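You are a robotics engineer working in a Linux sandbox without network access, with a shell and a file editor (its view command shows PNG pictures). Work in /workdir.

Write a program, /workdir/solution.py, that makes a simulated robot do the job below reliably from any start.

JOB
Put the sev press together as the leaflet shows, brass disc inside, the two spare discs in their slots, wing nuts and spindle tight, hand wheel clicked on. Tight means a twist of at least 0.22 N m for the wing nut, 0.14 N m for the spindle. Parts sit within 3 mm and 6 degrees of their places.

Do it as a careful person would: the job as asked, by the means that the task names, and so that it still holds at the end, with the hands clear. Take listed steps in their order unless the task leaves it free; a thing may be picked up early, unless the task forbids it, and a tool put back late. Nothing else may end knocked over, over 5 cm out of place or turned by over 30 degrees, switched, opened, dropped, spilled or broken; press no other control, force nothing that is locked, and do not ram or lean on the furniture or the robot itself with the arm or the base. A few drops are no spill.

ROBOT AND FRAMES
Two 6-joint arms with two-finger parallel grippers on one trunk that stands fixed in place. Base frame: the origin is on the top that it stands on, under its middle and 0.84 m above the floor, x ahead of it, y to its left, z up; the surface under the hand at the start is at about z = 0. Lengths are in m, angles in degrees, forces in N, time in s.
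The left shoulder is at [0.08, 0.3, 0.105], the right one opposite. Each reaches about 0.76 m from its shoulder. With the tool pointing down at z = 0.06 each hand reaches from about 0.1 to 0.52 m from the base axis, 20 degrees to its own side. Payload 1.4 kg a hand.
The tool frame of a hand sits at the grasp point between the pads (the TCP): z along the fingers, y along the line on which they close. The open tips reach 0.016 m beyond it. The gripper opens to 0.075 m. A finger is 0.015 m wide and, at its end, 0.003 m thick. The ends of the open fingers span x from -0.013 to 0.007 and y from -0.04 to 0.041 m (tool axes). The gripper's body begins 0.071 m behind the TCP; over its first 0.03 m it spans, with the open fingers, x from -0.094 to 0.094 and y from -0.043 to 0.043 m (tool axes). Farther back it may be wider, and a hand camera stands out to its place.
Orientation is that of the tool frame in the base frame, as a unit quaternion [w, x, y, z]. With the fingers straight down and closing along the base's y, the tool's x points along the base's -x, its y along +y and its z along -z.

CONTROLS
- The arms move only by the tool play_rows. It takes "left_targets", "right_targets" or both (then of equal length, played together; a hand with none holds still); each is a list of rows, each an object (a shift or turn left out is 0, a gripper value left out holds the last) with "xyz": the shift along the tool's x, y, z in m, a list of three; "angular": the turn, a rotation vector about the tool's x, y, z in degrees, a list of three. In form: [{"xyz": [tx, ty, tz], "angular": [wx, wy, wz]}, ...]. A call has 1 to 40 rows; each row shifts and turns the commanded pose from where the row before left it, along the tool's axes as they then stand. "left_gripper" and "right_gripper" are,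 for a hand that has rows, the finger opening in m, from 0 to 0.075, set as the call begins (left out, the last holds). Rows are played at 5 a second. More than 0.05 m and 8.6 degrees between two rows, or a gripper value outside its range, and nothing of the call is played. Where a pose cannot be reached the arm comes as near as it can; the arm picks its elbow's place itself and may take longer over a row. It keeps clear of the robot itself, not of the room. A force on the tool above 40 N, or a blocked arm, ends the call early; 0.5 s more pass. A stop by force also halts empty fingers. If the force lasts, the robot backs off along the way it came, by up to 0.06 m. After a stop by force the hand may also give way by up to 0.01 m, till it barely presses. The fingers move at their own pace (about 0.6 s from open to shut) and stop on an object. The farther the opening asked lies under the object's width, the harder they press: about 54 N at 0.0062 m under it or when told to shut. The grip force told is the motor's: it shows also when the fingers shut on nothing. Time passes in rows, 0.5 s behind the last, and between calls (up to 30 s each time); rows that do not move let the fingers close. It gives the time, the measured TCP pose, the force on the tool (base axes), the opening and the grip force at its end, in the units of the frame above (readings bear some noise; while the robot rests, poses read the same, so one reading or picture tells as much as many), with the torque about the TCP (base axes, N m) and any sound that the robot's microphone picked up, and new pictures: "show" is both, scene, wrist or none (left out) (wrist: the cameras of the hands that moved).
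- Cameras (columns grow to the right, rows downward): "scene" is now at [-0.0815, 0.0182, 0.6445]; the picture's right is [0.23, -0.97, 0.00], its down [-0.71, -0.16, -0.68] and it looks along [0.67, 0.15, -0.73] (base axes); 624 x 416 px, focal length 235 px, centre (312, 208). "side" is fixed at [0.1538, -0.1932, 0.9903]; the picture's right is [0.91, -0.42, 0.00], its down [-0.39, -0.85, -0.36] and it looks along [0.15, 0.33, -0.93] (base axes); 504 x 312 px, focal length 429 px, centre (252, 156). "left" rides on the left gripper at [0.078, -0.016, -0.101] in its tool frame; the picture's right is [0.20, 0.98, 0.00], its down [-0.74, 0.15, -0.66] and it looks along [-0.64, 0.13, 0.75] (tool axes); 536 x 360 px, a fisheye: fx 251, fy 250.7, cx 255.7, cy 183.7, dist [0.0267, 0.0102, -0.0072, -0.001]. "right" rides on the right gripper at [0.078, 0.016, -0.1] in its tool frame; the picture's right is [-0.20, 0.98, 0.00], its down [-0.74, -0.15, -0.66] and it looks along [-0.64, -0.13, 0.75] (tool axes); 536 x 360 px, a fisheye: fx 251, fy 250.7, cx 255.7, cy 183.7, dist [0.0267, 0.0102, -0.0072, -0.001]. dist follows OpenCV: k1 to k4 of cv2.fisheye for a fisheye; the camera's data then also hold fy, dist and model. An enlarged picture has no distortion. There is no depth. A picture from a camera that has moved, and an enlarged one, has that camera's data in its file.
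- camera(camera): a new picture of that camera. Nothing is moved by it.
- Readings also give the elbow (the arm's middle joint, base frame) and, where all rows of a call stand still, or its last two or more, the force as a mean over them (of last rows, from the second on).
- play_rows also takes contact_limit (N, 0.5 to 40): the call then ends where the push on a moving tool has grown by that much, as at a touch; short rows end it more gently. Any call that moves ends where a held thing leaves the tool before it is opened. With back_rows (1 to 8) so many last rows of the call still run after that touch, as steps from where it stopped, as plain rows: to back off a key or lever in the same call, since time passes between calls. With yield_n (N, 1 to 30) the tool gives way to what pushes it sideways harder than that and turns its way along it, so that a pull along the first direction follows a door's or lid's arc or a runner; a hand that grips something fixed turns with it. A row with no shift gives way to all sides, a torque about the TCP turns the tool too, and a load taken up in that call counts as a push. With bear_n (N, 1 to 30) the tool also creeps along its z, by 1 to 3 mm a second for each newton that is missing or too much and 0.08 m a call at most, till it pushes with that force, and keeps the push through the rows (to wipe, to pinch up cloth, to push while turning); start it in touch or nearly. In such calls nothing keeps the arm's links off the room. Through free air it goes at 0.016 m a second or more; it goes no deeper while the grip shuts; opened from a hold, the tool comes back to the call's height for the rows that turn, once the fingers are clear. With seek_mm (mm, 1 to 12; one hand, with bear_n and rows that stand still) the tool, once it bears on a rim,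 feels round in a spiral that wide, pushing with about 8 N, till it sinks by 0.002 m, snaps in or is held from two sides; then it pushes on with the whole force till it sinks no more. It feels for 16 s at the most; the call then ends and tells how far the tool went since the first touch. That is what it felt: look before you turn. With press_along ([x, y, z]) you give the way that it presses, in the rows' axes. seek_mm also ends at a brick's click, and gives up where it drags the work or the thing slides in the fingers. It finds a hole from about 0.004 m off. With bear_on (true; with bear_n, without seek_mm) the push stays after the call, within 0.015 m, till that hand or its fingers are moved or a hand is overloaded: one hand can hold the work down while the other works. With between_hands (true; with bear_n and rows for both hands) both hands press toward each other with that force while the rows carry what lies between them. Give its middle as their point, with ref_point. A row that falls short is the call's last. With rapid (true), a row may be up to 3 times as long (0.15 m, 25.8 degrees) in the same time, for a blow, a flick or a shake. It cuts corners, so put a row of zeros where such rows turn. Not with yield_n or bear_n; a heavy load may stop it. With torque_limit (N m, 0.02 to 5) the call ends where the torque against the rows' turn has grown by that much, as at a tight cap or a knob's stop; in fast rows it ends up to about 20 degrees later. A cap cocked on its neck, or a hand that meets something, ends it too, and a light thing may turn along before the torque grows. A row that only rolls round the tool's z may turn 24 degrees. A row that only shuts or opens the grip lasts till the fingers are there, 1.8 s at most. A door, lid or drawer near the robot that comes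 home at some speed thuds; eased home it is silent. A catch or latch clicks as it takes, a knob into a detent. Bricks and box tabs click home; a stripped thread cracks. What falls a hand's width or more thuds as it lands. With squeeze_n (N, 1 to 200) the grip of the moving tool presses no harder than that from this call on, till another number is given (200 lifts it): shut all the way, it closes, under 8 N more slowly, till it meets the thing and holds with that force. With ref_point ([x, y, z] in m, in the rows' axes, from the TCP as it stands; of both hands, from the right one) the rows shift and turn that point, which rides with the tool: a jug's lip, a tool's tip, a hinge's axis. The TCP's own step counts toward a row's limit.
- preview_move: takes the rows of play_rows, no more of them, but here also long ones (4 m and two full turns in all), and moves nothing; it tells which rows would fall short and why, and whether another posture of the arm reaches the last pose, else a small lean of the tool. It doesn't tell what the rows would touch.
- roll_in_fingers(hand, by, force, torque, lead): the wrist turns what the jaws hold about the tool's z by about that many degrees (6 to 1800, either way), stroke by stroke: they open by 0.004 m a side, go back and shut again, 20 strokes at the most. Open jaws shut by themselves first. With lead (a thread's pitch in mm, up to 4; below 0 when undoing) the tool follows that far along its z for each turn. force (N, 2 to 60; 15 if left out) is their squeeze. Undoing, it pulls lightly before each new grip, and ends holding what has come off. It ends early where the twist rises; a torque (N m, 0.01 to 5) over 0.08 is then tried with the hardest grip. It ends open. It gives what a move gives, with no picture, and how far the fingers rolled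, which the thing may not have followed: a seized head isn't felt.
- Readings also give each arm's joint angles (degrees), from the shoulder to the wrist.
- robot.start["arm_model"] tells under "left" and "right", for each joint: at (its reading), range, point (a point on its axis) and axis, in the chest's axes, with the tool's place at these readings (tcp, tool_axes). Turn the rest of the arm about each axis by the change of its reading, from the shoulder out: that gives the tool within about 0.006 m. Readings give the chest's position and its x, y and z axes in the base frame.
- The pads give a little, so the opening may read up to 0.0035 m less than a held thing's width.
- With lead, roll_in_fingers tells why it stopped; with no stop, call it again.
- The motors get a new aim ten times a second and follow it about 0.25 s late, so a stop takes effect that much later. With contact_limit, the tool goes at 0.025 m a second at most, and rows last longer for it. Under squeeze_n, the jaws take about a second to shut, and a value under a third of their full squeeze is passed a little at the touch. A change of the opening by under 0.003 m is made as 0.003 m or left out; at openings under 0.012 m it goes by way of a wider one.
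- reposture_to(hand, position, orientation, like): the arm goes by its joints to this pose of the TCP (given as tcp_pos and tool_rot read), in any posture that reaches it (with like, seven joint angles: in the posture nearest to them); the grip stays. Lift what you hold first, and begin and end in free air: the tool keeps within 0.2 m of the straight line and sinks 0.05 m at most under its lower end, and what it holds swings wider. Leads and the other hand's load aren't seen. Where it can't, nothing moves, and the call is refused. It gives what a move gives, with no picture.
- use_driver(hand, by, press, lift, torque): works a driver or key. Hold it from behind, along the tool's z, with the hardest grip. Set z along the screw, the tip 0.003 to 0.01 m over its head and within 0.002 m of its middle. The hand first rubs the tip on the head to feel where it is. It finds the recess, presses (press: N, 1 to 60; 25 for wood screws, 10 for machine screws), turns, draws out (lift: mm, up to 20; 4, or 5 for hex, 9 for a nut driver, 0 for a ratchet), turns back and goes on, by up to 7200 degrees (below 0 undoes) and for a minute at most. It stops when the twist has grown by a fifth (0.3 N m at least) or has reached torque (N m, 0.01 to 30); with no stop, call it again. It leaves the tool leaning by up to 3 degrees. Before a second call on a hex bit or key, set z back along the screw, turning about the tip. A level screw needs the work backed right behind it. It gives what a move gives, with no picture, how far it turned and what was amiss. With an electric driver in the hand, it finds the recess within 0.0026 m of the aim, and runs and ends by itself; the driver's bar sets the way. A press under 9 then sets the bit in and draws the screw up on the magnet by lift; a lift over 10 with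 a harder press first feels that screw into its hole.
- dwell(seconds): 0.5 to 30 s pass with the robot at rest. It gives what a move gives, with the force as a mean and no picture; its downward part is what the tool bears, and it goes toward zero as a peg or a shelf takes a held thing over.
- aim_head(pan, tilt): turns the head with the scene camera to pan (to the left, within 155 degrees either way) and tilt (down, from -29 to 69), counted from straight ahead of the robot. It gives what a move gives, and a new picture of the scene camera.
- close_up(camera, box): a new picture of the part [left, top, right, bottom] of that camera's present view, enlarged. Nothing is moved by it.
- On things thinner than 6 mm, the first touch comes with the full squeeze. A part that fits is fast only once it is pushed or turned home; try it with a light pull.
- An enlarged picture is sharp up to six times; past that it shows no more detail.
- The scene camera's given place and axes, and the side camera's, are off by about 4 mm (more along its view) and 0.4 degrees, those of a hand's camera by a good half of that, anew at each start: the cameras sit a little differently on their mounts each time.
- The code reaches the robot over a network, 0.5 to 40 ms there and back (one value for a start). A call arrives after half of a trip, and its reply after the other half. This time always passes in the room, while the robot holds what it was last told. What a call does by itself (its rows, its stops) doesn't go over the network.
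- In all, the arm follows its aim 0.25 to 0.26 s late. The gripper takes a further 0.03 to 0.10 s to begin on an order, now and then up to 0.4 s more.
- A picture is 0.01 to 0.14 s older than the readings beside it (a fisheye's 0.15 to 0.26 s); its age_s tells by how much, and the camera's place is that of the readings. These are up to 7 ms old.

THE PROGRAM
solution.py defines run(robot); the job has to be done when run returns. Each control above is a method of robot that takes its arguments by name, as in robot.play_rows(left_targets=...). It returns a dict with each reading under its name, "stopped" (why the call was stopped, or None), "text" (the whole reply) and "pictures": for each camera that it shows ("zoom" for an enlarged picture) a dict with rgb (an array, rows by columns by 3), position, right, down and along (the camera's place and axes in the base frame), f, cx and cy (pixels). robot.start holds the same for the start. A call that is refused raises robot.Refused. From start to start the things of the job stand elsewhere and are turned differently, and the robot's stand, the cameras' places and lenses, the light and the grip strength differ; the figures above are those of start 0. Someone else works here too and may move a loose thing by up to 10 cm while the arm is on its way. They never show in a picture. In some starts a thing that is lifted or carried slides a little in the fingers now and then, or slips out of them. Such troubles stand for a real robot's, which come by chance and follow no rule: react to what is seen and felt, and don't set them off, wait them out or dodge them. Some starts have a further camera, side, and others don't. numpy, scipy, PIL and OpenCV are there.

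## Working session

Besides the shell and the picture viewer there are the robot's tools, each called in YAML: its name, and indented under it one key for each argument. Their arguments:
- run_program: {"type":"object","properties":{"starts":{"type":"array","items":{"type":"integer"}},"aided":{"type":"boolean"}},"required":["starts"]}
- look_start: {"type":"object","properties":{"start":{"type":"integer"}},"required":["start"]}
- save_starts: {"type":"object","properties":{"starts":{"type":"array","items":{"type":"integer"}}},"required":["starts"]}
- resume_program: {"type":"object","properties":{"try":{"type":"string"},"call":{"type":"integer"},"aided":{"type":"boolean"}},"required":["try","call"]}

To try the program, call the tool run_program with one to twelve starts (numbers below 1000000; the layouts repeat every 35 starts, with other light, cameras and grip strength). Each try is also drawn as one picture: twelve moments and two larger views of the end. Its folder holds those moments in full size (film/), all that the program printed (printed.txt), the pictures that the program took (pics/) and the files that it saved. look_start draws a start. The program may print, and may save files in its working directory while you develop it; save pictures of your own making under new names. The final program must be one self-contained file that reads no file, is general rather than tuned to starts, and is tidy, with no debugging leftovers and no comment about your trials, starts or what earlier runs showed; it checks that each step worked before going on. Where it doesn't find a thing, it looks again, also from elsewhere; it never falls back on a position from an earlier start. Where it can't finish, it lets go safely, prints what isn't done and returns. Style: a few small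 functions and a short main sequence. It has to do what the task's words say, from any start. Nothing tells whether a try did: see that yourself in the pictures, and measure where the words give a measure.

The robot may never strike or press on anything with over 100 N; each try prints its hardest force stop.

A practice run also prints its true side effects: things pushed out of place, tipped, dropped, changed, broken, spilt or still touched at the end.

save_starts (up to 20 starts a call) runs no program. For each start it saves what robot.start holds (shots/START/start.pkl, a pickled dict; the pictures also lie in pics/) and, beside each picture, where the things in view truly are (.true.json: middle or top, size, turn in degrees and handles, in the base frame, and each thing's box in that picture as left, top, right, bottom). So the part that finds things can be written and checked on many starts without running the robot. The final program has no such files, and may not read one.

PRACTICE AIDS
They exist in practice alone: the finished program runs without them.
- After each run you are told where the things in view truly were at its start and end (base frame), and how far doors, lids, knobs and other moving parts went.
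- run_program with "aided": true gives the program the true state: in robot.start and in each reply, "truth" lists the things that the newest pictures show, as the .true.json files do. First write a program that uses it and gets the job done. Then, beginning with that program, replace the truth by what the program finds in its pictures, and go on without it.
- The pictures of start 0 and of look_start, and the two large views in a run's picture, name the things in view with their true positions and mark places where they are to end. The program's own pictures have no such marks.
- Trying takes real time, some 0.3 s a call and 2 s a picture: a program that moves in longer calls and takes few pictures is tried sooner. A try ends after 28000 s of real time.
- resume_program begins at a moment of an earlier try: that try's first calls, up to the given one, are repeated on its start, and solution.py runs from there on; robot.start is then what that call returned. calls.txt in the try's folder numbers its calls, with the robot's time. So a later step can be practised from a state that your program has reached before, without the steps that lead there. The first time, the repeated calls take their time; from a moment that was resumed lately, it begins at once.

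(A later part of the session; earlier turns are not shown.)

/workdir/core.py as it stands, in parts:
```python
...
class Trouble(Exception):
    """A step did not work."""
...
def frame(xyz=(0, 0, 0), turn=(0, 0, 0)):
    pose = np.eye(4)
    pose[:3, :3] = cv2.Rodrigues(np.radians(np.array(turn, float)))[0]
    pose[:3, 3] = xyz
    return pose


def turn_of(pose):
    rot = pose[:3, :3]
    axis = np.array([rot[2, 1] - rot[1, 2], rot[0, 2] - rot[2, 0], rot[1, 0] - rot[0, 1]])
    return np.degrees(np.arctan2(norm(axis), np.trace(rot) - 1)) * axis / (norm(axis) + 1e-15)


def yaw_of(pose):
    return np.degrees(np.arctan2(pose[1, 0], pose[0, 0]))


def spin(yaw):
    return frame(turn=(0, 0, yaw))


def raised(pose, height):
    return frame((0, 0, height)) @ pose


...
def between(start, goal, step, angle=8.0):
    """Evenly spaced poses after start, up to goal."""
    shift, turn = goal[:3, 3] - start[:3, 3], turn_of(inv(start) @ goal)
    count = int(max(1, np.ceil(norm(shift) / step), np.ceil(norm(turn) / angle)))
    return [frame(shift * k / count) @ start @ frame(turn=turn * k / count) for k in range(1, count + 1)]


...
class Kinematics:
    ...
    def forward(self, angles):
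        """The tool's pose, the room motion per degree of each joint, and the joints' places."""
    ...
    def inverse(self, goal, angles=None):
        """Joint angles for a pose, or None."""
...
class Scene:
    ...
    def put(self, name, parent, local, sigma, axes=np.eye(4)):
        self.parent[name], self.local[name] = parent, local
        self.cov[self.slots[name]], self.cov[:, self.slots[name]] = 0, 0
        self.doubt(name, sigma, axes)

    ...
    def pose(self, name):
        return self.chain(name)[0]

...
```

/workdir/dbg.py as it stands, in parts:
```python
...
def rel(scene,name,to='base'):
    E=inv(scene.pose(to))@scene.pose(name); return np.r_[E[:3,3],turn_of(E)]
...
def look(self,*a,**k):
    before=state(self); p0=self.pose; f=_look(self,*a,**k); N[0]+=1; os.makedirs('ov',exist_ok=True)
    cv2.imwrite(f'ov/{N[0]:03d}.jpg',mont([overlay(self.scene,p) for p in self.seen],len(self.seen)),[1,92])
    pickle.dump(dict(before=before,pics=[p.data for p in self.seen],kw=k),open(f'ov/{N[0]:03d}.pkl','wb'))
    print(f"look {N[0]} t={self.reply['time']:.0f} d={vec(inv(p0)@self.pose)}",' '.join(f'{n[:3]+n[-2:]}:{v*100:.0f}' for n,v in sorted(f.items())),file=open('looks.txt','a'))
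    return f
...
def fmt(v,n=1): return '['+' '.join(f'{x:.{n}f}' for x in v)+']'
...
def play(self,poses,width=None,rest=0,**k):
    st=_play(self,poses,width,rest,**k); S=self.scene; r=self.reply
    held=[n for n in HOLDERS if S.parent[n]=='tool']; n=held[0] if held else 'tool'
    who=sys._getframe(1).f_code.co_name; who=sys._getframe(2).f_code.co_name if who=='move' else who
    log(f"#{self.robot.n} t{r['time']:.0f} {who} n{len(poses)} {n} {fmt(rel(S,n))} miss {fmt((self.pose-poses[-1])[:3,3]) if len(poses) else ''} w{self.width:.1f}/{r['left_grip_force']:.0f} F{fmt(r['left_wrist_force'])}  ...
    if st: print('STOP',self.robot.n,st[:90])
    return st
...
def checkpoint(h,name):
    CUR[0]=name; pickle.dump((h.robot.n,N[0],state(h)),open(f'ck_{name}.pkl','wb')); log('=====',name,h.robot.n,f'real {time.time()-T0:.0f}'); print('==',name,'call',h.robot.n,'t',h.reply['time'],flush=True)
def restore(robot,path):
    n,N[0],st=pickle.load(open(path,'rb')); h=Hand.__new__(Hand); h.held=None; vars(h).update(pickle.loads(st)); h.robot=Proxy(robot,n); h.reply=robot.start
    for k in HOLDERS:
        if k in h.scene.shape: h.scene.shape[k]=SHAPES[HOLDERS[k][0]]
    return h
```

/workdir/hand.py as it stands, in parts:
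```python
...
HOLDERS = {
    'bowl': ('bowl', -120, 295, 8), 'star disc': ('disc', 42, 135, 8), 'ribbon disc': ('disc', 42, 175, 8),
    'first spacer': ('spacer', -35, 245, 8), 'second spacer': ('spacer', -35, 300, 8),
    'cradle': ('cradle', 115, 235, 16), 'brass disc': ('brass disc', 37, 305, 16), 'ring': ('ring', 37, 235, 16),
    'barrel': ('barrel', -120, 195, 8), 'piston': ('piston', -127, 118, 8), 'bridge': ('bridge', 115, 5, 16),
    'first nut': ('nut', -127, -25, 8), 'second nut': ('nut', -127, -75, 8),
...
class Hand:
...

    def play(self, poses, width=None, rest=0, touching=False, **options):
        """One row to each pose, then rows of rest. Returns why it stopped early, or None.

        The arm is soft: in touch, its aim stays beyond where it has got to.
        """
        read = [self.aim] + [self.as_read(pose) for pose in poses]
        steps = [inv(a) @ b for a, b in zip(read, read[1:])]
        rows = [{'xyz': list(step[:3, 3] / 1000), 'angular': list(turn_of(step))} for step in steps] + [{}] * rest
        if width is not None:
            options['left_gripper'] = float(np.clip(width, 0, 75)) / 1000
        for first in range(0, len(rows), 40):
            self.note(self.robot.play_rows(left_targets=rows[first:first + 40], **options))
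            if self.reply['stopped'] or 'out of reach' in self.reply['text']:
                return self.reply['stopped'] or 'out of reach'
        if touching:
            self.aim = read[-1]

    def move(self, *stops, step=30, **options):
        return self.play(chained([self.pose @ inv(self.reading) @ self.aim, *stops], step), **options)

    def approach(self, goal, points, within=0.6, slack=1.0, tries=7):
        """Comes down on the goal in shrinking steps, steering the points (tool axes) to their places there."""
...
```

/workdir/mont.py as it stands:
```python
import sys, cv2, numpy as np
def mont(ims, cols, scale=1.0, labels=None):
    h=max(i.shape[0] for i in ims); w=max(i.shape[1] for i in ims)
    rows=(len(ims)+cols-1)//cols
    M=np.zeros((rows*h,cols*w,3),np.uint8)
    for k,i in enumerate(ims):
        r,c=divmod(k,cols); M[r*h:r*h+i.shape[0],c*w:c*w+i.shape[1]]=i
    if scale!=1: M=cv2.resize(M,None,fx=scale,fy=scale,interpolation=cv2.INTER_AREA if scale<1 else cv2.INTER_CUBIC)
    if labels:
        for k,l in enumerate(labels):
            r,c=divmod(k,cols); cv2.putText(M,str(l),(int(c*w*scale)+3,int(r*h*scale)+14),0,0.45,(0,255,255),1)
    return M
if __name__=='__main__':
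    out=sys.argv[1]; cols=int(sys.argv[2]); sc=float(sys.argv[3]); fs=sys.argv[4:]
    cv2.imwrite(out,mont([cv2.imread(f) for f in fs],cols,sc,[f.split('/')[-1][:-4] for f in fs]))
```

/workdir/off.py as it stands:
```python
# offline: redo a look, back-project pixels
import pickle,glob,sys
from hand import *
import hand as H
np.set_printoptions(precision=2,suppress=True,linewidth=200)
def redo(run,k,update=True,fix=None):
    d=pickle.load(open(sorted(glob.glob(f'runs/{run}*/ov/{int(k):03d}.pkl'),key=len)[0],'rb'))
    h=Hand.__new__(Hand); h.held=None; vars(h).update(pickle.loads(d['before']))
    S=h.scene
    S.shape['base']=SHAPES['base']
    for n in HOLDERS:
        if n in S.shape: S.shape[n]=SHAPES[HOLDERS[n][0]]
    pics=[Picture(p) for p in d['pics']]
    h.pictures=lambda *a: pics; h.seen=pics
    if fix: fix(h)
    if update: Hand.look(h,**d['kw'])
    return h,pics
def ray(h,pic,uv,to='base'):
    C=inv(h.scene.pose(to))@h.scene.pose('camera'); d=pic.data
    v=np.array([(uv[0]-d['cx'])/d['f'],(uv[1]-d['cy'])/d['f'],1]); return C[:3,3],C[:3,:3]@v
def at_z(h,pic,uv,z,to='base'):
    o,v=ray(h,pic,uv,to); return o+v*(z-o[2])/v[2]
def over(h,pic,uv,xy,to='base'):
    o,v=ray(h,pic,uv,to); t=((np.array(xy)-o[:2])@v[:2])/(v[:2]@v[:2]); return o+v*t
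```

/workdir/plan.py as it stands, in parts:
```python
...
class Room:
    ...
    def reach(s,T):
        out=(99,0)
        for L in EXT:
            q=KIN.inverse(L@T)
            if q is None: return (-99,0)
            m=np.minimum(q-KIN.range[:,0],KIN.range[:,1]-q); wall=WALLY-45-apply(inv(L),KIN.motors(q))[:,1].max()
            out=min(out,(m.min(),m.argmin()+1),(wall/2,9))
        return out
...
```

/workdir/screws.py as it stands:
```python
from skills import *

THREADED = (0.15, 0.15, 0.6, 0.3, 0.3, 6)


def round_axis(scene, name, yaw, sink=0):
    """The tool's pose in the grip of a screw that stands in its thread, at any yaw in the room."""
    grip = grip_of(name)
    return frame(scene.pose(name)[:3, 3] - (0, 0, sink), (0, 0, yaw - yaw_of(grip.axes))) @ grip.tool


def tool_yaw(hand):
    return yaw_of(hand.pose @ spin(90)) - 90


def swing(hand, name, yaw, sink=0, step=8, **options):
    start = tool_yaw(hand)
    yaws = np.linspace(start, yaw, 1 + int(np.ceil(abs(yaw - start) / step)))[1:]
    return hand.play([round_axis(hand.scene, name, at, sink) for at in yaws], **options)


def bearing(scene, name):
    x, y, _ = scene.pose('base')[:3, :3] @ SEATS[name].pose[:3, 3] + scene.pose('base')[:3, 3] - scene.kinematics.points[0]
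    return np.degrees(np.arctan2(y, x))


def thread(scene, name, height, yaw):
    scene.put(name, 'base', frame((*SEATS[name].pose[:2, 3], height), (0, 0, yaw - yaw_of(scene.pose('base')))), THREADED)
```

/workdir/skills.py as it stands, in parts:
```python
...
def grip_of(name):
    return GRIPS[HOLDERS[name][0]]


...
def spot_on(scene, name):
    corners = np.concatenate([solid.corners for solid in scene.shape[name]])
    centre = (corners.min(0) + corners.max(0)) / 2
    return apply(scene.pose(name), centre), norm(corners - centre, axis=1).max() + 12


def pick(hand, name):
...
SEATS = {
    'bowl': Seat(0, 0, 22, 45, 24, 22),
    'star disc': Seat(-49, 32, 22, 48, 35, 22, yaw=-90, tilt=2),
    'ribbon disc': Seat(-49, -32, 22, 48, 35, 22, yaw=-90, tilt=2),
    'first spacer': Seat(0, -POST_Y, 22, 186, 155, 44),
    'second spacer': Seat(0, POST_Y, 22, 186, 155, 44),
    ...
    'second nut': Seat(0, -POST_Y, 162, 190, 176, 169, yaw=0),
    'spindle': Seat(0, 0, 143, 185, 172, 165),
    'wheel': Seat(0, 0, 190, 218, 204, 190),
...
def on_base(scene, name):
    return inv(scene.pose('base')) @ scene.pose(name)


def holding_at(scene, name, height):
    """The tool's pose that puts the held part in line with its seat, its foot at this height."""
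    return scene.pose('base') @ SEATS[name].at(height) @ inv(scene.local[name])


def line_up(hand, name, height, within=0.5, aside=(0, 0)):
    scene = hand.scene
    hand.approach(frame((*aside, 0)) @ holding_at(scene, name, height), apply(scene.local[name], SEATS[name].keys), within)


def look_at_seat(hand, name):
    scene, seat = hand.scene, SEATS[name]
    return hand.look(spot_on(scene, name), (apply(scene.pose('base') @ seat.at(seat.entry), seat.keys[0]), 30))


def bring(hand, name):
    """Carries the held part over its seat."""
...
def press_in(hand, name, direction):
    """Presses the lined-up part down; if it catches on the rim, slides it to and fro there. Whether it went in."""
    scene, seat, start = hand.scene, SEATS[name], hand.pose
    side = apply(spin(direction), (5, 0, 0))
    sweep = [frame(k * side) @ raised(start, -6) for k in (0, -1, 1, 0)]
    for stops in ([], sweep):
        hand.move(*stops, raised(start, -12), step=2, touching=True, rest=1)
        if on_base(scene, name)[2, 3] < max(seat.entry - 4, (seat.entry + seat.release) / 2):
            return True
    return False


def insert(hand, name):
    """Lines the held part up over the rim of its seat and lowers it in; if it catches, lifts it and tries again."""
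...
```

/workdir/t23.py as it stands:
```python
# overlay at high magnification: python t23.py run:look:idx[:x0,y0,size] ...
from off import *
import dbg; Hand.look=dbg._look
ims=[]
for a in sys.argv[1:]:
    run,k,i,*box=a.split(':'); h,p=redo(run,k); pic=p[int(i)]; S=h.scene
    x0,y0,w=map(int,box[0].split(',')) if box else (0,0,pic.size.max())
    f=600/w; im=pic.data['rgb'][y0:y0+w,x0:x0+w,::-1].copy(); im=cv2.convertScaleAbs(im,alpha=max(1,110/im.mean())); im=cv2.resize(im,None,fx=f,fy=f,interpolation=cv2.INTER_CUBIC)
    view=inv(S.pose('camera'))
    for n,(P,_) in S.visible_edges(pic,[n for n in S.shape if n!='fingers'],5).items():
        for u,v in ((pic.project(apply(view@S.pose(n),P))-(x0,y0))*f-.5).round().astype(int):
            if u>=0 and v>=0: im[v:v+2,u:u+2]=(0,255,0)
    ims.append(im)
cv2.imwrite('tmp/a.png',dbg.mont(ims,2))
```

```bash
cd /workdir; tail -22 runs/019_start12/trace.txt | cut -c1-220; cat > solution.py <<'E'
import sys; sys.path.insert(0,'/workdir')
from dbg import *
from screws import *
def tr(h,n):
    t=[t for t in h.robot.truth or [] if n in t['name'] and t['centre'][2]>0.1]
    return [(x['foot_top_z'][0],x['yaw'],x['tilt']) for x in t]+[('base',x['centre'][:2],x['yaw']) for x in h.robot.truth or [] if 'base' in x['name']]
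def run(robot):
    h=restore(robot,'/workdir/runs/019_start12/ck_first nut.pkl'); S=h.scene; n='first nut'; checkpoint(h,n)
    mid=bearing(S,n)
    for k in range(2):
        y0=tool_yaw(h); a0=yaw_of(S.pose(n))
        h.play([],width=0,rest=6,squeeze_n=50,touching=True)
        print('closed',h.width,h.reply['left_grip_force'],h.reply['left_wrist_torque'])
        for y in np.arange(y0-5,mid-48,-5):
            st=h.play([round_axis(S,n,y)],touching=True,rest=2); r=h.reply
            h.robot.camera(camera='left')
            print(f"{y:.0f} {tool_yaw(h):.1f} w{h.width:.1f} T{r['left_wrist_torque']} F{fmt(r['left_wrist_force'])}",tr(h,'nut'),st or '','crack' in r['text'],flush=True)
            if abs(r['left_wrist_torque'][2])>0.7: print(r['text']); return
        y1=tool_yaw(h); z=on_base(S,n)[2,3]
        h.play([],width=46,rest=2,touching=True)
        thread(S,n,z,[x[1] for x in tr(h,'nut')][0])
        swing(h,n,mid+43,rest=1)
        f=h.look(spot_on(S,n)); a=yaw_of(S.pose(n)); print(a,tr(h,'nut'))
        hi=mid+57; y=hi-(hi-a)%90
        if abs(y-tool_yaw(h))>2: swing(h,n,y)
        g=grip_of(n); h.approach(round_axis(S,n,y),[g.spot],1.0,1.0,3)
E
```

```text
#636 t644 run n0 tool [-3.4 58.5 182.9 -47.5 145.2 12.1] miss  w33.9/24 F[-0.3 1.1 0.5] Tz0.0 
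#637 t648 swing n12 tool [-2.2 66.4 182.3 71.5 136.9 -16.9] miss [0.3 1.0 -0.9] w33.7/24 F[-0.6 -1.0 -0.7] Tz0.01 
#638 t648 run n0 tool [-2.8 65.3 182.7 71.5 136.6 -17.2] miss  w45.8/0 F[1.1 -0.3 -0.3] Tz-0.02 
#639 t652 swing n12 tool [-4.7 60.1 183.2 -45.3 145.8 11.5] miss [-1.0 0.6 -0.2] w45.8/0 F[-0.6 0.4 -0.9] Tz0.01 
   look 103 first nut fit 0.64 base 0.49 at [0.2 61.8 163.9 -0.1 0.2 -145.4] 
#642 t652 approach n1 tool [-4.2 58.4 183.6 -45.1 145.8 11.3] miss [-0.6 -1.0 0.1] w45.8/0 F[-2.0 1.3 -1.5] Tz-0.02 
#643 t653 approach n1 tool [-3.6 59.5 183.4 -45.3 145.9 11.3] miss [0.0 0.3 -0.0] w45.8/0 F[-1.1 0.2 -0.7] Tz0.01 
#644 t656 run n0 tool [-3.2 60.0 183.7 -45.6 145.7 11.3] miss  w14.0/25 F[-0.6 -0.4 0.0] Tz-0.03 
#645 t659 swing n12 tool [-2.4 66.0 182.9 70.9 136.7 -16.7] miss [0.0 0.6 0.1] w14.0/25 F[0.4 -0.8 -0.1] Tz0.04 
#646 t661 run n0 tool [-2.4 65.7 182.9 71.0 136.6 -16.7] miss  w46.1/0 F[0.1 0.3 0.2] Tz-0.01 
#647 t664 swing n12 tool [-2.6 61.0 182.8 -45.6 145.2 11.5] miss [1.0 1.4 -0.3] w46.1/0 F[-0.3 0.1 -0.6] Tz-0.01 
   look 104 first nut fit 0.55 base 0.59 at [0.1 61.9 163.9 0.1 -0.0 127.3] 
#650 t665 swing n1 tool [-3.6 58.4 183.0 -48.7 144.5 11.9] miss [-0.1 -0.8 -0.3] w46.1/0 F[0.1 0.6 -0.7] Tz-0.03 
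#651 t667 run n0 tool [-3.7 58.6 183.0 -48.9 144.6 11.9] miss  w33.7/24 F[-0.9 0.0 -0.1] Tz0.01 
#652 t671 swing n12 tool [-2.6 66.3 182.6 70.0 137.3 -17.4] miss [-0.1 0.8 -0.2] w33.7/24 F[0.3 -0.1 0.4] Tz-0.05 stopped in row 13 (left hand): the torque grew by the amount asked; the commanded pose is now the measured
#653 t672 run n0 tool [-2.9 65.9 182.5 69.9 137.5 -17.5] miss  w45.8/0 F[1.1 0.2 0.9] Tz0.01 
#654 t675 swing n12 tool [-3.9 60.2 182.7 -46.1 145.5 11.0] miss [-0.3 0.6 -0.4] w45.8/0 F[0.3 -0.4 0.7] Tz-0.08 
   look 105 first nut fit 0.65 base 0.56 at [0.1 61.9 163.5 0.2 0.1 36.1] 
===== first nut 656 real 1147
#657 t676 approach n1 tool [-3.7 60.4 182.6 -47.1 145.5 11.2] miss [-0.2 1.0 -0.4] w45.8/0 F[-0.6 0.8 -0.5] Tz-0.01 
#658 t677 approach n1 tool [-3.7 59.2 182.4 -47.1 145.5 11.1] miss [-0.3 -0.3 -0.2] w45.8/0 F[-0.6 0.8 -1.4] Tz-0.04 
===== first nut 658 real 1148
```

resume_program:
  try: "019_start12"
  call: 658
  aided: true

```text
start 12: the program ran to its end; ended at 697 s after 33 calls; force stops 0; side effects: sp nut0 is still touched; picture: runs/020_start12/film.png
truly, at the start (base frame, m): press base middle [0.365, 0.19, 0.092], turned -90.0 degrees; catch bowl middle [0.255, 0.486, 0.021], turned -90.0 degrees; black spacer middle [0.34, 0.49, 0.033], turned -90.0 degrees; black spacer middle [0.339, 0.435, 0.033], turned -90.0 degrees; disc cradle middle [0.489, 0.424, 0.026], turned -90.0 degrees; brass sev disc middle [0.412, 0.494, 0.018], turned -90.0 degrees; steel star disc middle [0.416, 0.324, 0.033], turned 180.0 degrees; copper ribbon disc middle [0.416, 0.364, 0.033], turned 180.0 degrees; red sealing ring middle [0.411, 0.424, 0.018], turned -90.0 degrees; brass barrel middle [0.254, 0.386, 0.043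], turned -90.0 degrees; piston middle [0.247, 0.309, 0.035], turned -90.0 degrees; top bridge middle [0.488, 0.194, 0.025], turned -90.0 degrees; wing nut middle [0.246, 0.166, 0.018], turned 0.0 degrees; wing nut middle [0.245, 0.116, 0.018], turned 0.0 degrees; spindle middle [0.339, 0.375, 0.039], turned -90.0 degrees; black hand wheel middle [0.246, 0.233, 0.02], turned -90.0 degrees
truly, at the end (base frame, m): press base middle [0.365, 0.19, 0.092], turned -91.0 degrees; catch bowl middle [0.373, 0.191, 0.035], turned 128.0 degrees; black spacer middle [0.373, 0.252, 0.047], turned 170.0 degrees; black spacer middle [0.372, 0.127, 0.047], turned -120.0 degrees; disc cradle middle [0.372, 0.19, 0.081], turned -91.0 degrees; steel star disc middle [0.324, 0.22, 0.047], turned 89.0 degrees; copper ribbon disc middle [0.324, 0.156, 0.048], turned 89.0 degrees; red sealing ring middle [0.411, 0.425, 0.018], turned -90.0 degrees; brass barrel middle [0.373, 0.189, 0.116], turned -129.0 degrees; piston middle [0.247, 0.309, 0.035], turned -90.0 degrees; top bridge middle [0.372, 0.19, 0.164], turned -91.0 degrees; wing nut middle [0.373, 0.252, 0.173], turned -14.0 degrees; wing nut middle [0.245, 0.116, 0.018], turned 0.0 degrees; spindle middle [0.339, 0.375, 0.039], turned -90.0 degrees; black hand wheel middle [0.246, 0.233, 0.02], turned -90.0 degrees; steel cashew bowl middle [0.27, -0.355, 0.02], turned -90.0 degrees
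.2 -0.5 0.5] [(0.163, 35.0, 0), ('base', [0.365, 0.189], -90.0)]  False
20 20.9 w13.3 T[-0.08, -0.04, -0.03] F[-1.0 1.0 1.1] [(0.163, 35.0, 0), ('base', [0.365, 0.189], -90.0)]  False
15 15.9 w13.0 T[0.05, 0.02, 0.01] F[0.5 -0.8 1.2] [(0.163, 35.0, 0), ('base', [0.365, 0.189], -90.0)]  False
10 12.0 w12.9 T[0.0, 0.03, 0.13] F[0.0 -0.7 1.3] [(0.163, 34.0, 0), ('base', [0.365, 0.189], -90.0)]  False
5 6.9 w12.9 T[0.05, 0.11, 0.17] F[0.7 -0.4 2.0] [(0.163, 29.0, 0), ('base', [0.365, 0.189], -91.0)]  False
0 2.1 w12.9 T[-0.02, 0.05, 0.16] F[1.6 -1.5 1.4] [(0.163, 25.0, 0), ('base', [0.365, 0.189], -91.0)]  False
-5 -2.1 w12.9 T[0.11, 0.03, 0.3] F[-0.4 -0.8 1.3] [(0.163, 21.0, 0), ('base', [0.365, 0.189], -91.0)]  False
-10 -7.1 w12.9 T[0.07, 0.17, 0.3] F[-0.2 -0.4 1.0] [(0.163, 16.0, 0), ('base', [0.365, 0.189], -91.0)]  False
-15 -12.0 w13.0 T[0.11, 0.23, 0.36] F[1.0 -0.8 0.0] [(0.163, 12.0, 0), ('base', [0.365, 0.189], -91.0)]  False
-20 -16.5 w13.0 T[0.19, 0.3, 0.48] F[0.2 -1.5 1.7] [(0.163, 8.0, 0), ('base', [0.365, 0.189], -91.0)]  False
-25 -21.3 w13.2 T[0.25, 0.24, 0.5] F[-0.8 -2.0 -0.9] [(0.163, 3.0, 0), ('base', [0.365, 0.19], -91.0)]  False
-30 -25.9 w13.2 T[0.27, 0.19, 0.57] F[0.0 -2.4 0.2] [(0.163, -1.0, 0), ('base', [0.365, 0.19], -91.0)]  False
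-35 -30.7 w13.2 T[0.28, 0.04, 0.63] F[-0.9 -1.9 0.2] [(0.163, -5.0, 0), ('base', [0.365, 0.19], -91.0)]  False
-40 -35.4 w13.3 T[0.32, 0.08, 0.67] F[-0.6 -2.8 -1.1] [(0.163, -9.0, 0), ('base', [0.365, 0.19], -91.0)]  False
-45 -40.1 w13.4 T[0.42, -0.05, 0.77] F[-1.3 -3.5 0.5] [(0.163, -14.0, 0), ('base', [0.365, 0.19], -91.0)]  False
time: 696.8
left_tcp_pos: [0.3699, 0.2554, 0.1821]
left_tool_rot: [0.218, 0.316, 0.92, -0.081]
left_wrist_force: [-1.3, -3.5, 0.5]
left_mean force: [-0.98, -3.75, 0.19]
left_wrist_torque: [0.42, -0.05, 0.77]
left_grip_width: 0.0134
left_grip_force: 50.9
left_joint angles: [4.2, -2.6, 0.0, 94.9, 65.2, 74.9, -30.6]
left_elbow: [0.068, 0.2989, 0.3692]
right_tcp_pos: [0.3998, -0.2971, 0.1266]
right_tool_rot: [-0.01, 0.0, 1.0, 0.002]
right_wrist_force: [-0.4, -0.1, -0.1]
right_mean force: [-0.2, 0.01, 0.46]
right_wrist_torque: [-0.02, -0.02, 0.01]
right_grip_width: 0.075
right_grip_force: 0.1
right_joint angles: [0.3, 26.3, 0.0, 71.9, 82.8, 89.8, 0.4]
right_elbow: [0.1969, -0.2989, 0.3421]
left joints allow a turn about the tool's z of: [80.0, -160.0]
chest position: [-0.0001, 0.0, 0.1051]
chest axes: [[1.0, 0.0, 0.0], [0.0, 1.0, 0.0], [0.0, 0.0, 1.0]]
head pan, tilt: [35.2, 57.3]
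```

```bash
cd /workdir
python - <<'E'
s=open('/workdir/hand.py').read()
s=s.replace('''    def play(self, poses, width=None, rest=0, touching=False, **options):
        """One row to each pose, then rows of rest. Returns why it stopped early, or None.
''','''    def play(self, poses, width=None, rest=0, touching=False, wait=0, **options):
        """One row to each pose, between rows of waiting and of rest. Returns why it stopped early, or None.
''').replace("""        rows = [{'xyz': list(step[:3, 3] / 1000), 'angular': list(turn_of(step))} for step in steps] + [{}] * rest
""","""        rows = [{'xyz': list(step[:3, 3] / 1000), 'angular': list(turn_of(step))} for step in steps]
        rows = [{}] * wait + rows + [{}] * rest
""")
open('/workdir/hand.py','w').write(s)
E
cat > screws.py <<'E'
from skills import *

# Pitch, the turn after which a grip fits again, the opening that clears it, and the torque to reach.
THREADS = {'nut': (1, 90, 46, 0.4), 'spindle': (2, 30, 40, 0.3)}


def tool_yaw(hand):
    return yaw_of(hand.pose @ spin(90)) - 90


def round_axis(scene, name, yaw, sink=0):
    """The tool's pose, at any yaw in the room, in the grip of a screw that stands in its thread."""
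    grip = grip_of(name)
    return frame(scene.pose(name)[:3, 3] - (0, 0, sink), (0, 0, yaw - yaw_of(grip.axes))) @ grip.tool


def swing(hand, name, start, end, sink=0, **options):
    yaws = np.linspace(start, end, 1 + int(np.ceil(abs(end - start) / 8)))[1:]
    return hand.play([round_axis(hand.scene, name, yaw, sink) for yaw in yaws], **options)


def bearing(scene, name):
    """The direction from the shoulder to a seat, round which the wrist has most room to turn."""
    x, y, _ = (scene.pose('base') @ SEATS[name].pose)[:3, 3] - scene.kinematics.points[0]
    return np.degrees(np.arctan2(y, x))


def twist(hand, name, end, sink):
    """Grips the screw and turns it to the end of the stroke, in small steps where it resists. Whether it is tight."""
    torque = THREADS[HOLDERS[name][0]][3]
    stopped = swing(hand, name, tool_yaw(hand), end, sink, width=0, squeeze_n=45, wait=1, rest=1, touching=True,
                    torque_limit=0.6 * torque)
    felt = [hand.reply['left_wrist_torque'][2]]
    if stopped or felt[0] > 0.5 * torque:
        for yaw in np.arange(tool_yaw(hand), end - 8, -4):
            swing(hand, name, yaw, yaw - 4, sink, rest=2, touching=True)
            felt.append(hand.reply['left_wrist_torque'][2])
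            if min(felt[-2:]) > torque:
                return True
    return False


def in_thread(scene, name, height, yaw):
    pose = frame((*SEATS[name].pose[:2, 3], height), (0, 0, yaw - yaw_of(scene.pose('base'))))
    scene.put(name, 'base', pose, (0.15, 0.15, 0.6, 0.3, 0.3, 6))


def screw_down(hand, name):
    scene, middle = hand.scene, bearing(hand.scene, name)
    pitch, period, opening, _ = THREADS[HOLDERS[name][0]]
    in_thread(scene, name, on_base(scene, name)[2, 3], yaw_of(scene.pose(name)))
    hand.held = None
    for stroke in range(80):
        start = tool_yaw(hand)
        tight = twist(hand, name, middle - 47, 2.5 if stroke < 4 else 0.5)
        turn = tool_yaw(hand) - start
        in_thread(scene, name, on_base(scene, name)[2, 3] + pitch * turn / 360, yaw_of(scene.pose(name)) + turn)
        if tight:
            hand.play([hand.pose], touching=True)
            hand.play([raised(hand.pose, 25)], width=opening, wait=1, rest=1)
            return
        swing(hand, name, tool_yaw(hand), middle + 44, width=opening, wait=1, rest=1)
        hand.look(spot_on(scene, name))
        yaw = middle + 57 - (middle + 57 - yaw_of(scene.pose(name) @ grip_of(name).axes)) % period
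        if abs(yaw - tool_yaw(hand)) > 5:
            swing(hand, name, tool_yaw(hand), yaw)
        hand.approach(round_axis(scene, name, tool_yaw(hand)), [grip_of(name).spot], 1.5, 1.5, 3)
    raise Trouble(f'the {name} does not get tight')
E
cat > solution.py <<'E'
import sys; sys.path.insert(0,'/workdir')
from dbg import *
from screws import *
import screws
def tr(h,n):
    t=[t for t in h.robot.truth or [] if n in t['name'] and t['centre'][2]>0.1]
    return [(x['foot_top_z'][0],x['yaw'],x['tilt']) for x in t]
_tw=screws.twist
def tw(h,n,*a):
    print(f"{n} t{h.reply['time']:.0f} real{time.time()-T0:.0f} z{on_base(h.scene,n)[2,3]:.2f} a{yaw_of(h.scene.pose(n)):.0f} fit{h.fits.get(n,0):.2f}",tr(h,n[-3:]),end=' ')
    r=_tw(h,n,*a); print(f"w{h.width:.1f} T{h.reply['left_wrist_torque'][2]}",r,flush=True); return r
screws.twist=tw
def run(robot):
    h=restore(robot,'/workdir/runs/019_start12/ck_first nut.pkl'); S=h.scene; n='first nut'; checkpoint(h,n)
    screw_down(h,n)
    n='spindle'; checkpoint(h,n)
    SEATS[n].pose=frame((0,0,143),(0,0,bearing(S,n)+45-15-yaw_of(S.pose('base'))))
    pick(h,n); bring(h,n); insert(h,n); checkpoint(h,'spindle2'); CUR[0]=n
    screw_down(h,n)
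    checkpoint(h,'wheel')
E
sed -i "s/'spindle': Seat(0, 0, 143, 185, 172, 165)/'spindle': Seat(0, 0, 143.5, 185, 173, 168)/; s/if on_base(scene, name)\[2, 3\] < max(seat.entry - 4/if on_base(scene, name)[2, 3] < max(seat.entry - 4/" skills.py
```

```text
(no output)
```

resume_program:
  try: "019_start12"
  call: 658
  aided: true

```text
start 12: the program crashed; ended at 762 s after 67 calls; force stops 0; side effects: sp spindle is still touched; picture: runs/021_start12/film.png
truly, at the start (base frame, m): press base middle [0.365, 0.19, 0.092], turned -90.0 degrees; catch bowl middle [0.255, 0.486, 0.021], turned -90.0 degrees; black spacer middle [0.34, 0.49, 0.033], turned -90.0 degrees; black spacer middle [0.339, 0.435, 0.033], turned -90.0 degrees; disc cradle middle [0.489, 0.424, 0.026], turned -90.0 degrees; brass sev disc middle [0.412, 0.494, 0.018], turned -90.0 degrees; steel star disc middle [0.416, 0.324, 0.033], turned 180.0 degrees; copper ribbon disc middle [0.416, 0.364, 0.033], turned 180.0 degrees; red sealing ring middle [0.411, 0.424, 0.018], turned -90.0 degrees; brass barrel middle [0.254, 0.386, 0.043], turned -90.0 degrees; piston middle [0.247, 0.309, 0.035], turned -90.0 degrees; top bridge middle [0.488, 0.194, 0.025], turned -90.0 degrees; wing nut middle [0.246, 0.166, 0.018], turned 0.0 degrees; wing nut middle [0.245, 0.116, 0.018], turned 0.0 degrees; spindle middle [0.339, 0.375, 0.039], turned -90.0 degrees; black hand wheel middle [0.246, 0.233, 0.02], turned -90.0 degrees
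truly, at the end (base frame, m): press base middle [0.365, 0.189, 0.092], turned -91.0 degrees; catch bowl middle [0.373, 0.191, 0.035], turned 128.0 degrees; black spacer middle [0.373, 0.252, 0.047], turned 170.0 degrees; black spacer middle [0.372, 0.127, 0.047], turned -120.0 degrees; disc cradle middle [0.372, 0.189, 0.081], turned -91.0 degrees; steel star disc middle [0.324, 0.22, 0.047], turned 89.0 degrees; copper ribbon disc middle [0.324, 0.156, 0.048], turned 89.0 degrees; red sealing ring middle [0.411, 0.425, 0.018], turned -90.0 degrees; brass barrel middle [0.373, 0.189, 0.115], turned -128.0 degrees; piston middle [0.247, 0.308, 0.035], turned -90.0 degrees; top bridge middle [0.372, 0.19, 0.164], turned -90.0 degrees; wing nut middle [0.373, 0.251, 0.173], turned 6.0 degrees; wing nut middle [0.245, 0.115, 0.018], turned 0.0 degrees; spindle middle [0.372, 0.19, 0.181], turned 8.0 degrees; black hand wheel middle [0.246, 0.232, 0.02], turned -90.0 degrees; steel cashew bowl middle [0.27, -0.355, 0.02], turned -90.0 degrees
== first nut call 658 t 676.6
first nut t677 real0 z163.51 a36 fit0.65 [] STOP 659 stopped in row 6 (left hand): the torque grew by the amount asked; the commanded pose is n
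w13.2 T0.52 True
== spindle call 668 t 689.6
== spindle2 call 697 t 712.7
spindle t713 real82 z165.56 a11 fit0.74 [(0.179, -79.0, 1)] w26.7 T-0.01 False
spindle t721 real99 z164.71 a-84 fit0.31 [(0.153, -171.0, 0)] w26.5 T0.04 False
spindle t728 real116 z163.79 a-171 fit0.28 [(0.153, 99.0, 0)] w26.5 T0.02 False
spindle t736 real132 z162.96 a95 fit0.31 [(0.152, 9.0, 0)] w26.5 T0.06 False
spindle t743 real148 z162.56 a9 fit0.27 [(0.152, -81.0, 0)] w26.5 T0.02 False
spindle t750 real165 z162.14 a-79 fit0.28 [(0.151, -172.0, 0)] w26.5 T0.0 False
spindle t758 real182 z161.42 a-170 fit0.28 [(0.151, 98.0, 0)] w26.5 T0.01 False
Traceback (most recent call last):
  File "solution.py", line 19, in run
    screw_down(h,n)
    ~~~~~~~~~~^^^^^
  File "/workdir/screws.py", line 62, in screw_down
    swing(hand, name, tool_yaw(hand), middle + 44, width=opening, wait=1, rest=1)
    ~~~~~^^^^^^^^^^^^^^^^^^^^^^^^^^^^^^^^^^^^^^^^^^^^^^^^^^^^^^^^^^^^^^^^^^^^^^^^
  File "/workdir/screws.py", line 19, in swing
    return hand.play([round_axis(hand.scene, name, yaw, sink) for yaw in yaws], **options)
           ~~~~~~~~~^^^^^^^^^^^^^^^^^^^^^^^^^^^^^^^^^^^^^^^^^^^^^^^^^^^^^^^^^^^^^^^^^^^^^^
  File "/workdir/dbg.py", line 33, in play
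    st=_play(self,poses,width,rest,**k); S=self.scene; r=self.reply
  File "/workdir/hand.py", line 166, in play
    self.note(self.robot.play_rows(left_targets=rows[first:first + 40], **options))
              ~~~~~~~~~~~~~~~~~~~~^^^^^^^^^^^^^^^^^^^^^^^^^^^^^^^^^^^^^^^^^^^^^^^^
  File "/workdir/dbg.py", line 50, in f
    s.n+=1; r=getattr(s.r,k)(**a)
              ~~~~~~~~~~~~~~^^^^^
Refused: row 2 steps farther than a row can; nothing moved
```

```bash
cd /workdir; python - <<'E'
s=open('/workdir/hand.py').read()
s=s.replace("""        steps = [inv(a) @ b for a, b in zip(read, read[1:])]
""","""        read[1:] = [pose for a, b in zip(read, read[1:]) for pose in between(a, b, 48, 8.5)]
        steps = [inv(a) @ b for a, b in zip(read, read[1:])]
""")
open('/workdir/hand.py','w').write(s)
E
sed -i "s/'spindle': Seat(0, 0, 143.5, 185, 173, 168)/'spindle': Seat(0, 0, 143.5, 185, 173, 153.5)/" skills.py
sed -i "s/'spindle': (2, 30/'spindle': (1.6, 30/" screws.py
cat >> solution.py <<'E'
    n='wheel'; h.look(spot_on(S,'spindle')); print(fmt(rel(S,'spindle')),h.fits,tr(h,'spin'))
    pick(h,n); bring(h,n); checkpoint(h,'wheel2'); CUR[0]=n
    h.move(holding_at(S,n,212),step=6); look_at_seat(h,n); line_up(h,n,206); T=h.pose
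    for d in (4,8,12,16,20,24,28,32,36,40):
        h.move(raised(T,-d),step=2,touching=True,rest=2); f=look_at_seat(h,n); r=h.reply
        print(d,fmt(rel(S,n)),fmt(r['left_wrist_force']),round(f.get(n,0),2),tr(h,'wheel'),[l for l in r['text'].split('\n') if not l.startswith(('left','right','chest','head','time'))],[k for k in r if not k.startswith(('left','right'))] if d==4 else '',flush=True)
E
grep -n "spindle" runs/021_start12/trace.txt | sed -n 8,24p | cut -c1-170; python t23.py 021_start12:109:1 021_start12:110:1 021_start12:110:2 021_start12:112:1
```

```text
26:#687 t706 approach n1 spindle [-0.6 -0.2 183.7 0.5 0.0 11.1] miss [-0.3 -0.4 0.5] w26.9/29 F[0.6 -1.7 0.6] Tz-0.01 
27:#688 t707 approach n1 spindle [-0.3 0.2 181.3 0.7 0.2 11.1] miss [-0.1 0.1 -0.8] w26.9/29 F[0.2 0.3 -0.4] Tz-0.06 
28:#689 t707 insert n1 spindle [0.6 0.9 180.9 -0.0 0.0 11.6] miss [0.7 0.9 -0.1] w26.9/28 F[-0.4 0.0 -2.6] Tz0.01 
29:   look 110 spindle fit 0.74 base 0.44 at [0.4 0.5 180.9 0.0 -0.0 11.5] inhand [-0.2 0.1 -0.6 0.3 1.5 -0.1]
30:#693 t708 approach n1 spindle [1.2 0.7 178.2 -0.2 -0.1 11.6] miss [1.0 0.9 0.9] w26.9/29 F[2.8 -2.0 0.1] Tz0.03 
31:#694 t709 approach n1 spindle [0.1 -0.5 176.0 -0.1 0.0 11.5] miss [0.1 -0.6 -0.3] w26.9/29 F[1.0 -0.5 -0.4] Tz0.02 
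32:#695 t710 approach n1 spindle [-0.3 0.1 175.1 -0.1 0.0 11.5] miss [-0.3 0.1 -0.3] w26.9/28 F[-0.6 -0.3 -0.7] Tz-0.01 
33:#696 t712 press_in n6 spindle [-0.7 -1.1 165.6 -0.5 -0.1 11.3] miss [-0.6 -0.8 2.5] w26.9/28 F[-0.4 -1.0 -0.6] Tz-0.03 
34:#697 t713 insert n1 spindle [-0.9 -0.9 165.6 -0.5 0.0 11.5] miss [-0.9 -0.5 0.6] w26.9/28 F[-0.4 0.4 -1.4] Tz-0.03 
35:===== spindle2 697 real 82
38:   look 111 spindle fit 0.31 base 0.59 at [-0.0 0.0 164.7 0.1 -0.2 -83.6] 
43:   look 112 spindle fit 0.28 base 0.53 at [-0.0 0.0 163.8 0.1 -0.1 -170.7] 
46:   look 113 spindle fit 0.31 base 0.66 at [-0.1 0.1 163.0 -0.3 0.0 95.8] 
49:   look 114 spindle fit 0.27 base 0.71 at [-0.0 0.0 162.6 -0.1 -0.1 9.7] 
52:   look 115 spindle fit 0.28 base 0.68 at [-0.0 0.0 162.1 -0.0 -0.1 -78.6] 
55:   look 116 spindle fit 0.28 base 0.70 at [-0.0 0.0 161.4 0.2 -0.2 -170.0] 
```

View /workdir/tmp/a.png

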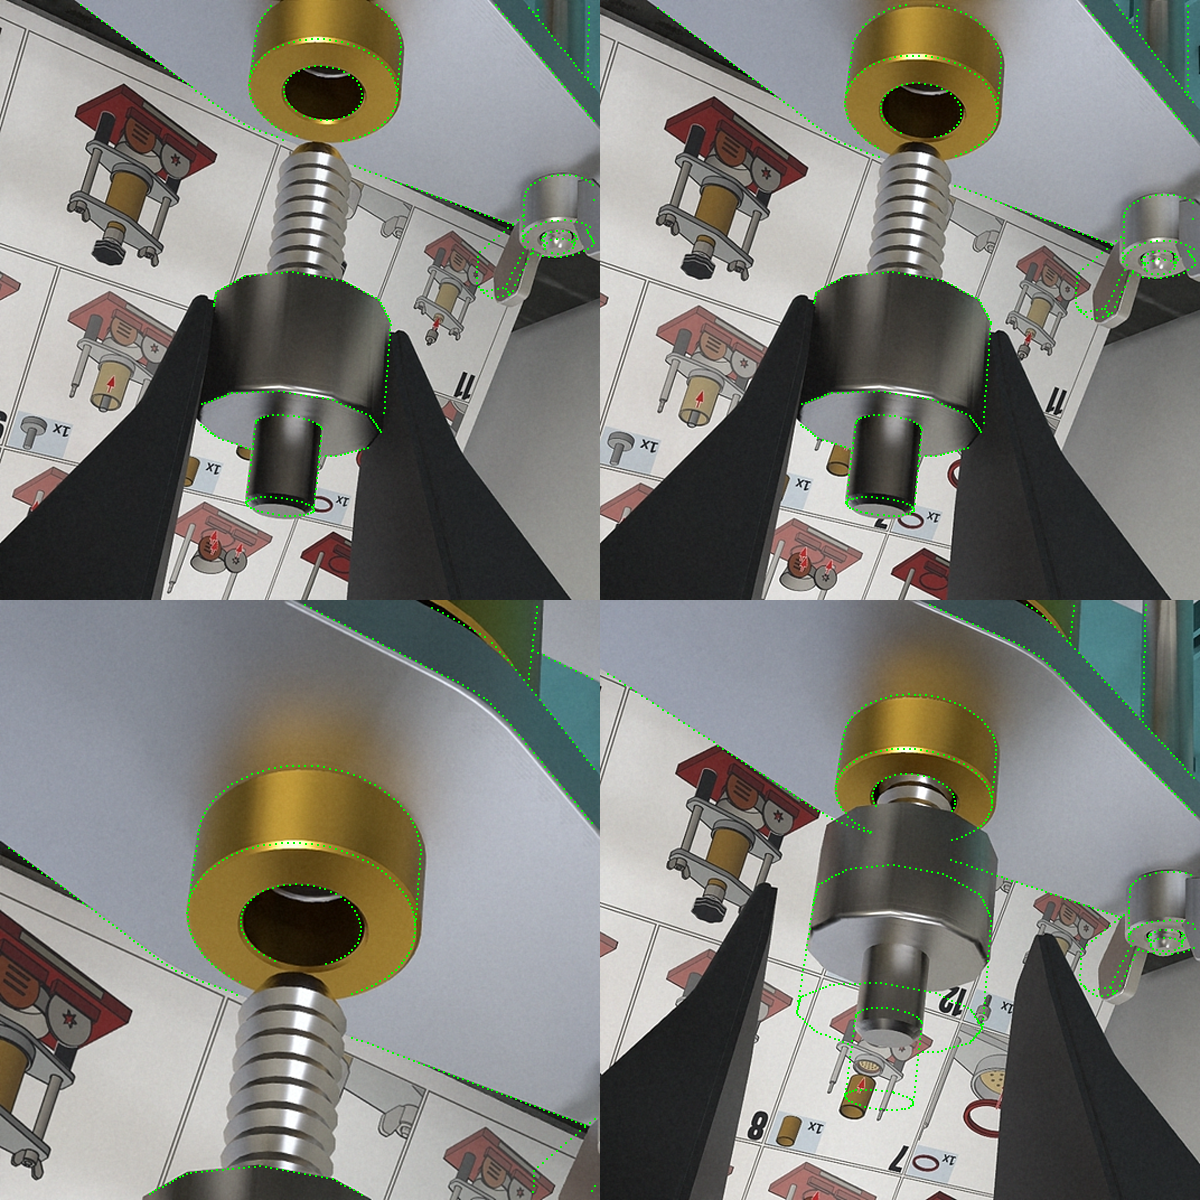

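resume_program:
  try: "019_start12"
  call: 658
  aided: true

```text
start 12: the program ran to its end; ended at 953 s after 225 calls; force stops 0; side effects: sp wheel is still touched; picture: runs/022_start12/film.png
truly, at the start (base frame, m): press base middle [0.365, 0.19, 0.092], turned -90.0 degrees; catch bowl middle [0.255, 0.486, 0.021], turned -90.0 degrees; black spacer middle [0.34, 0.49, 0.033], turned -90.0 degrees; black spacer middle [0.339, 0.435, 0.033], turned -90.0 degrees; disc cradle middle [0.489, 0.424, 0.026], turned -90.0 degrees; brass sev disc middle [0.412, 0.494, 0.018], turned -90.0 degrees; steel star disc middle [0.416, 0.324, 0.033], turned 180.0 degrees; copper ribbon disc middle [0.416, 0.364, 0.033], turned 180.0 degrees; red sealing ring middle [0.411, 0.424, 0.018], turned -90.0 degrees; brass barrel middle [0.254, 0.386, 0.043], turned -90.0 degrees; piston middle [0.247, 0.309, 0.035], turned -90.0 degrees; top bridge middle [0.488, 0.194, 0.025], turned -90.0 degrees; wing nut middle [0.246, 0.166, 0.018], turned 0.0 degrees; wing nut middle [0.245, 0.116, 0.018], turned 0.0 degrees; spindle middle [0.339, 0.375, 0.039], turned -90.0 degrees; black hand wheel middle [0.246, 0.233, 0.02], turned -90.0 degrees
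truly, at the end (base frame, m): press base middle [0.365, 0.189, 0.092], turned -91.0 degrees; catch bowl middle [0.373, 0.191, 0.035], turned 128.0 degrees; black spacer middle [0.373, 0.251, 0.047], turned 170.0 degrees; black spacer middle [0.372, 0.126, 0.047], turned -120.0 degrees; disc cradle middle [0.372, 0.189, 0.081], turned -91.0 degrees; steel star disc middle [0.324, 0.22, 0.047], turned 89.0 degrees; copper ribbon disc middle [0.324, 0.156, 0.048], turned 89.0 degrees; red sealing ring middle [0.411, 0.425, 0.018], turned -90.0 degrees; brass barrel middle [0.373, 0.189, 0.115], turned -129.0 degrees; piston middle [0.247, 0.308, 0.035], turned -90.0 degrees; top bridge middle [0.372, 0.189, 0.164], turned -91.0 degrees; wing nut middle [0.374, 0.251, 0.173], turned 6.0 degrees; wing nut middle [0.245, 0.115, 0.018], turned 0.0 degrees; spindle middle [0.372, 0.189, 0.173], turned -80.0 degrees; black hand wheel middle [0.372, 0.189, 0.203], turned -135.0 degrees; steel cashew bowl middle [0.27, -0.355, 0.02], turned -90.0 degrees
72 fit0.74 [(0.149, 99.0, 0)] w26.7 T0.03 False
spindle t810 real304 z149.19 a98 fit0.72 [(0.148, 8.0, 0)] w26.7 T-0.01 False
spindle t818 real320 z148.80 a8 fit0.73 [(0.148, -82.0, 0)] w26.7 T0.03 False
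spindle t825 real335 z148.33 a-82 fit0.75 [(0.148, -172.0, 0)] w26.7 T0.04 False
spindle t833 real352 z147.93 a-172 fit0.73 [(0.147, 97.0, 0)] w26.7 T0.0 False
spindle t840 real369 z147.50 a96 fit0.74 [(0.147, 6.0, 0)] w26.7 T0.01 False
spindle t849 real385 z147.13 a5 fit0.74 [(0.146, -85.0, 0)] w26.7 T0.02 False
spindle t857 real400 z146.72 a-82 fit0.75 [(0.146, -170.0, 0)] w26.7 T-0.01 False
spindle t866 real421 z146.31 a-171 fit0.74 [(0.145, 101.0, 0)] w26.7 T0.02 False
spindle t874 real439 z145.84 a97 fit0.76 [(0.145, 9.0, 0)] w26.7 T0.04 False
spindle t881 real455 z145.42 a7 fit0.74 [(0.145, -82.0, 0)] w26.7 T0.03 False
spindle t889 real471 z144.99 a-84 fit0.72 [(0.144, -172.0, 0)] w26.7 T0.01 False
spindle t896 real491 z144.47 a-174 fit0.74 [(0.144, 96.0, 0)] w26.7 T-0.01 False
spindle t904 real508 z144.08 a96 fit0.75 [(0.143, 6.0, 0)] STOP 808 stopped in row 12 (left hand): the torque grew by the amount asked; the commanded pose is 
w26.6 T0.42 True
== wheel call 816 t 916.6
[0.1 0.1 143.6 -0.1 0.3 8.1] {'first nut': np.float64(0.4981606063409661), 'ribbon disc': np.float64(0.5489545883578841), 'base': np.float64(0.5470575366970424), 'bridge': np.float64(0.8003285101635338), 'barrel': np.float64(0.4374361469172804), 'spindle': np.float64(0.7416401975622624), 'cradle': np.float64(0.8081220177575688), 'mat': np.float64(0.702906626334251)} [(0.143, -80.0, 0)]
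== wheel2 call 837 t 932.8
4 [1.0 0.3 202.9 0.0 -0.1 0.3] [0.5 0.0 -0.3] 0.6 [(0.203, -135.0, 0)] [] ['stopped', 'text', 'time', 'chest position', 'chest axes', 'head pan, tilt', 'truth', 'pictures']
8 [-0.3 0.7 198.3 0.1 -0.1 0.4] [1.3 -0.1 -0.2] 0.58 [(0.198, -135.0, 0)] [] 
12 [0.6 0.3 195.8 -0.1 -0.2 0.4] [-0.5 -0.4 -0.2] 0.59 [(0.196, -135.0, 0)] [] 
16 [0.5 -0.2 192.1 -0.1 -0.5 0.2] [1.3 0.0 -0.2] 0.58 [(0.192, -135.0, 0)] [] 
20 [0.8 -0.2 192.0 -0.2 -0.8 0.2] [-0.5 0.8 3.0] 0.57 [(0.192, -135.0, 1)] [] 
24 [0.9 -0.3 192.1 -0.4 -1.4 0.2] [-0.5 -0.1 3.0] 0.59 [(0.192, -135.0, 1)] [] 
28 [1.1 -0.4 192.1 -0.5 -2.3 0.3] [-2.0 0.3 5.0] 0.6 [(0.191, -135.0, 2)] [] 
32 [1.3 -0.4 192.0 -0.8 -2.8 0.3] [-2.5 1.5 7.9] 0.61 [(0.191, -135.0, 3)] [] 
36 [1.3 -0.4 191.6 -0.9 -3.3 0.3] [-2.2 0.8 8.0] 0.55 [(0.19, -135.0, 3)] [] 
40 [1.6 -0.6 191.2 -1.1 -3.8 0.3] [-2.8 0.4 11.3] 0.44 [(0.19, -135.0, 2)] []
```

```bash
cd /workdir; cat > solution.py <<'E'
import sys; sys.path.insert(0,'/workdir')
from dbg import *
from screws import *
def tr(h,n):
    t=[t for t in h.robot.truth or [] if n in t['name'] and t['centre'][2]>0.1]
    return [(x['centre'],x['foot_top_z'],x['yaw'],x['tilt']) for x in t]
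KP=np.radians([80,80,80,10,10,10])*1000
def run(robot):
    h=restore(robot,'/workdir/runs/022_start12/ck_wheel2.pkl'); S=h.scene; n='wheel'; CUR[0]=n; K=S.kinematics
    h.move(holding_at(S,n,212),step=6); look_at_seat(h,n); line_up(h,n,206)
    h.move(holding_at(S,n,191),step=3,rest=2,touching=True); T=h.pose; q0=S.angles+S.offsets
    h.play([],width=0,rest=2,squeeze_n=55,touching=True)
    for d in (3,6,9,12,15,18,21,24,27,30,15,0):
        pose,M,_=K.forward(q0); F=np.array([0,0,-d]); p=S.pose(n)[:3,3]
        tau=(M[:3]+np.radians(np.cross(M[3:].T,p)).T).T@F*180/np.pi
        h.move(K.forward(q0+tau/KP)[0]@S.local['tool'],step=4,touching=True,rest=3); r=h.reply
        qa=K.inverse(h.aim,S.angles); _,M2,_=K.forward(S.angles); p2=h.reading[:3,3]
        tm=((M2[:3]+np.radians(np.cross(M2[3:].T,p2)).T).T@np.array(r['left_wrist_force'])*180/np.pi/1000+M2[3:].T@np.array(r['left_wrist_torque']))
        f=look_at_seat(h,n)
        print(d,fmt(rel(S,n)),fmt(r['left_wrist_force']),'dq',fmt(qa-S.angles,2),'tau',fmt(tm,2),round(f.get(n,0),2),tr(h,'wheel'),[l for l in r['text'].split('\n') if not l.startswith(('left','right','chest','head','time'))],[k for k in r if not k.startswith(('left','right','chest','head','time','text','pic','tru','stop'))],flush=True)
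    h.play([],width=55,rest=3); h.look(spot_on(S,n)); print(tr(h,'wheel'))
E
```

```text
(no output)
```

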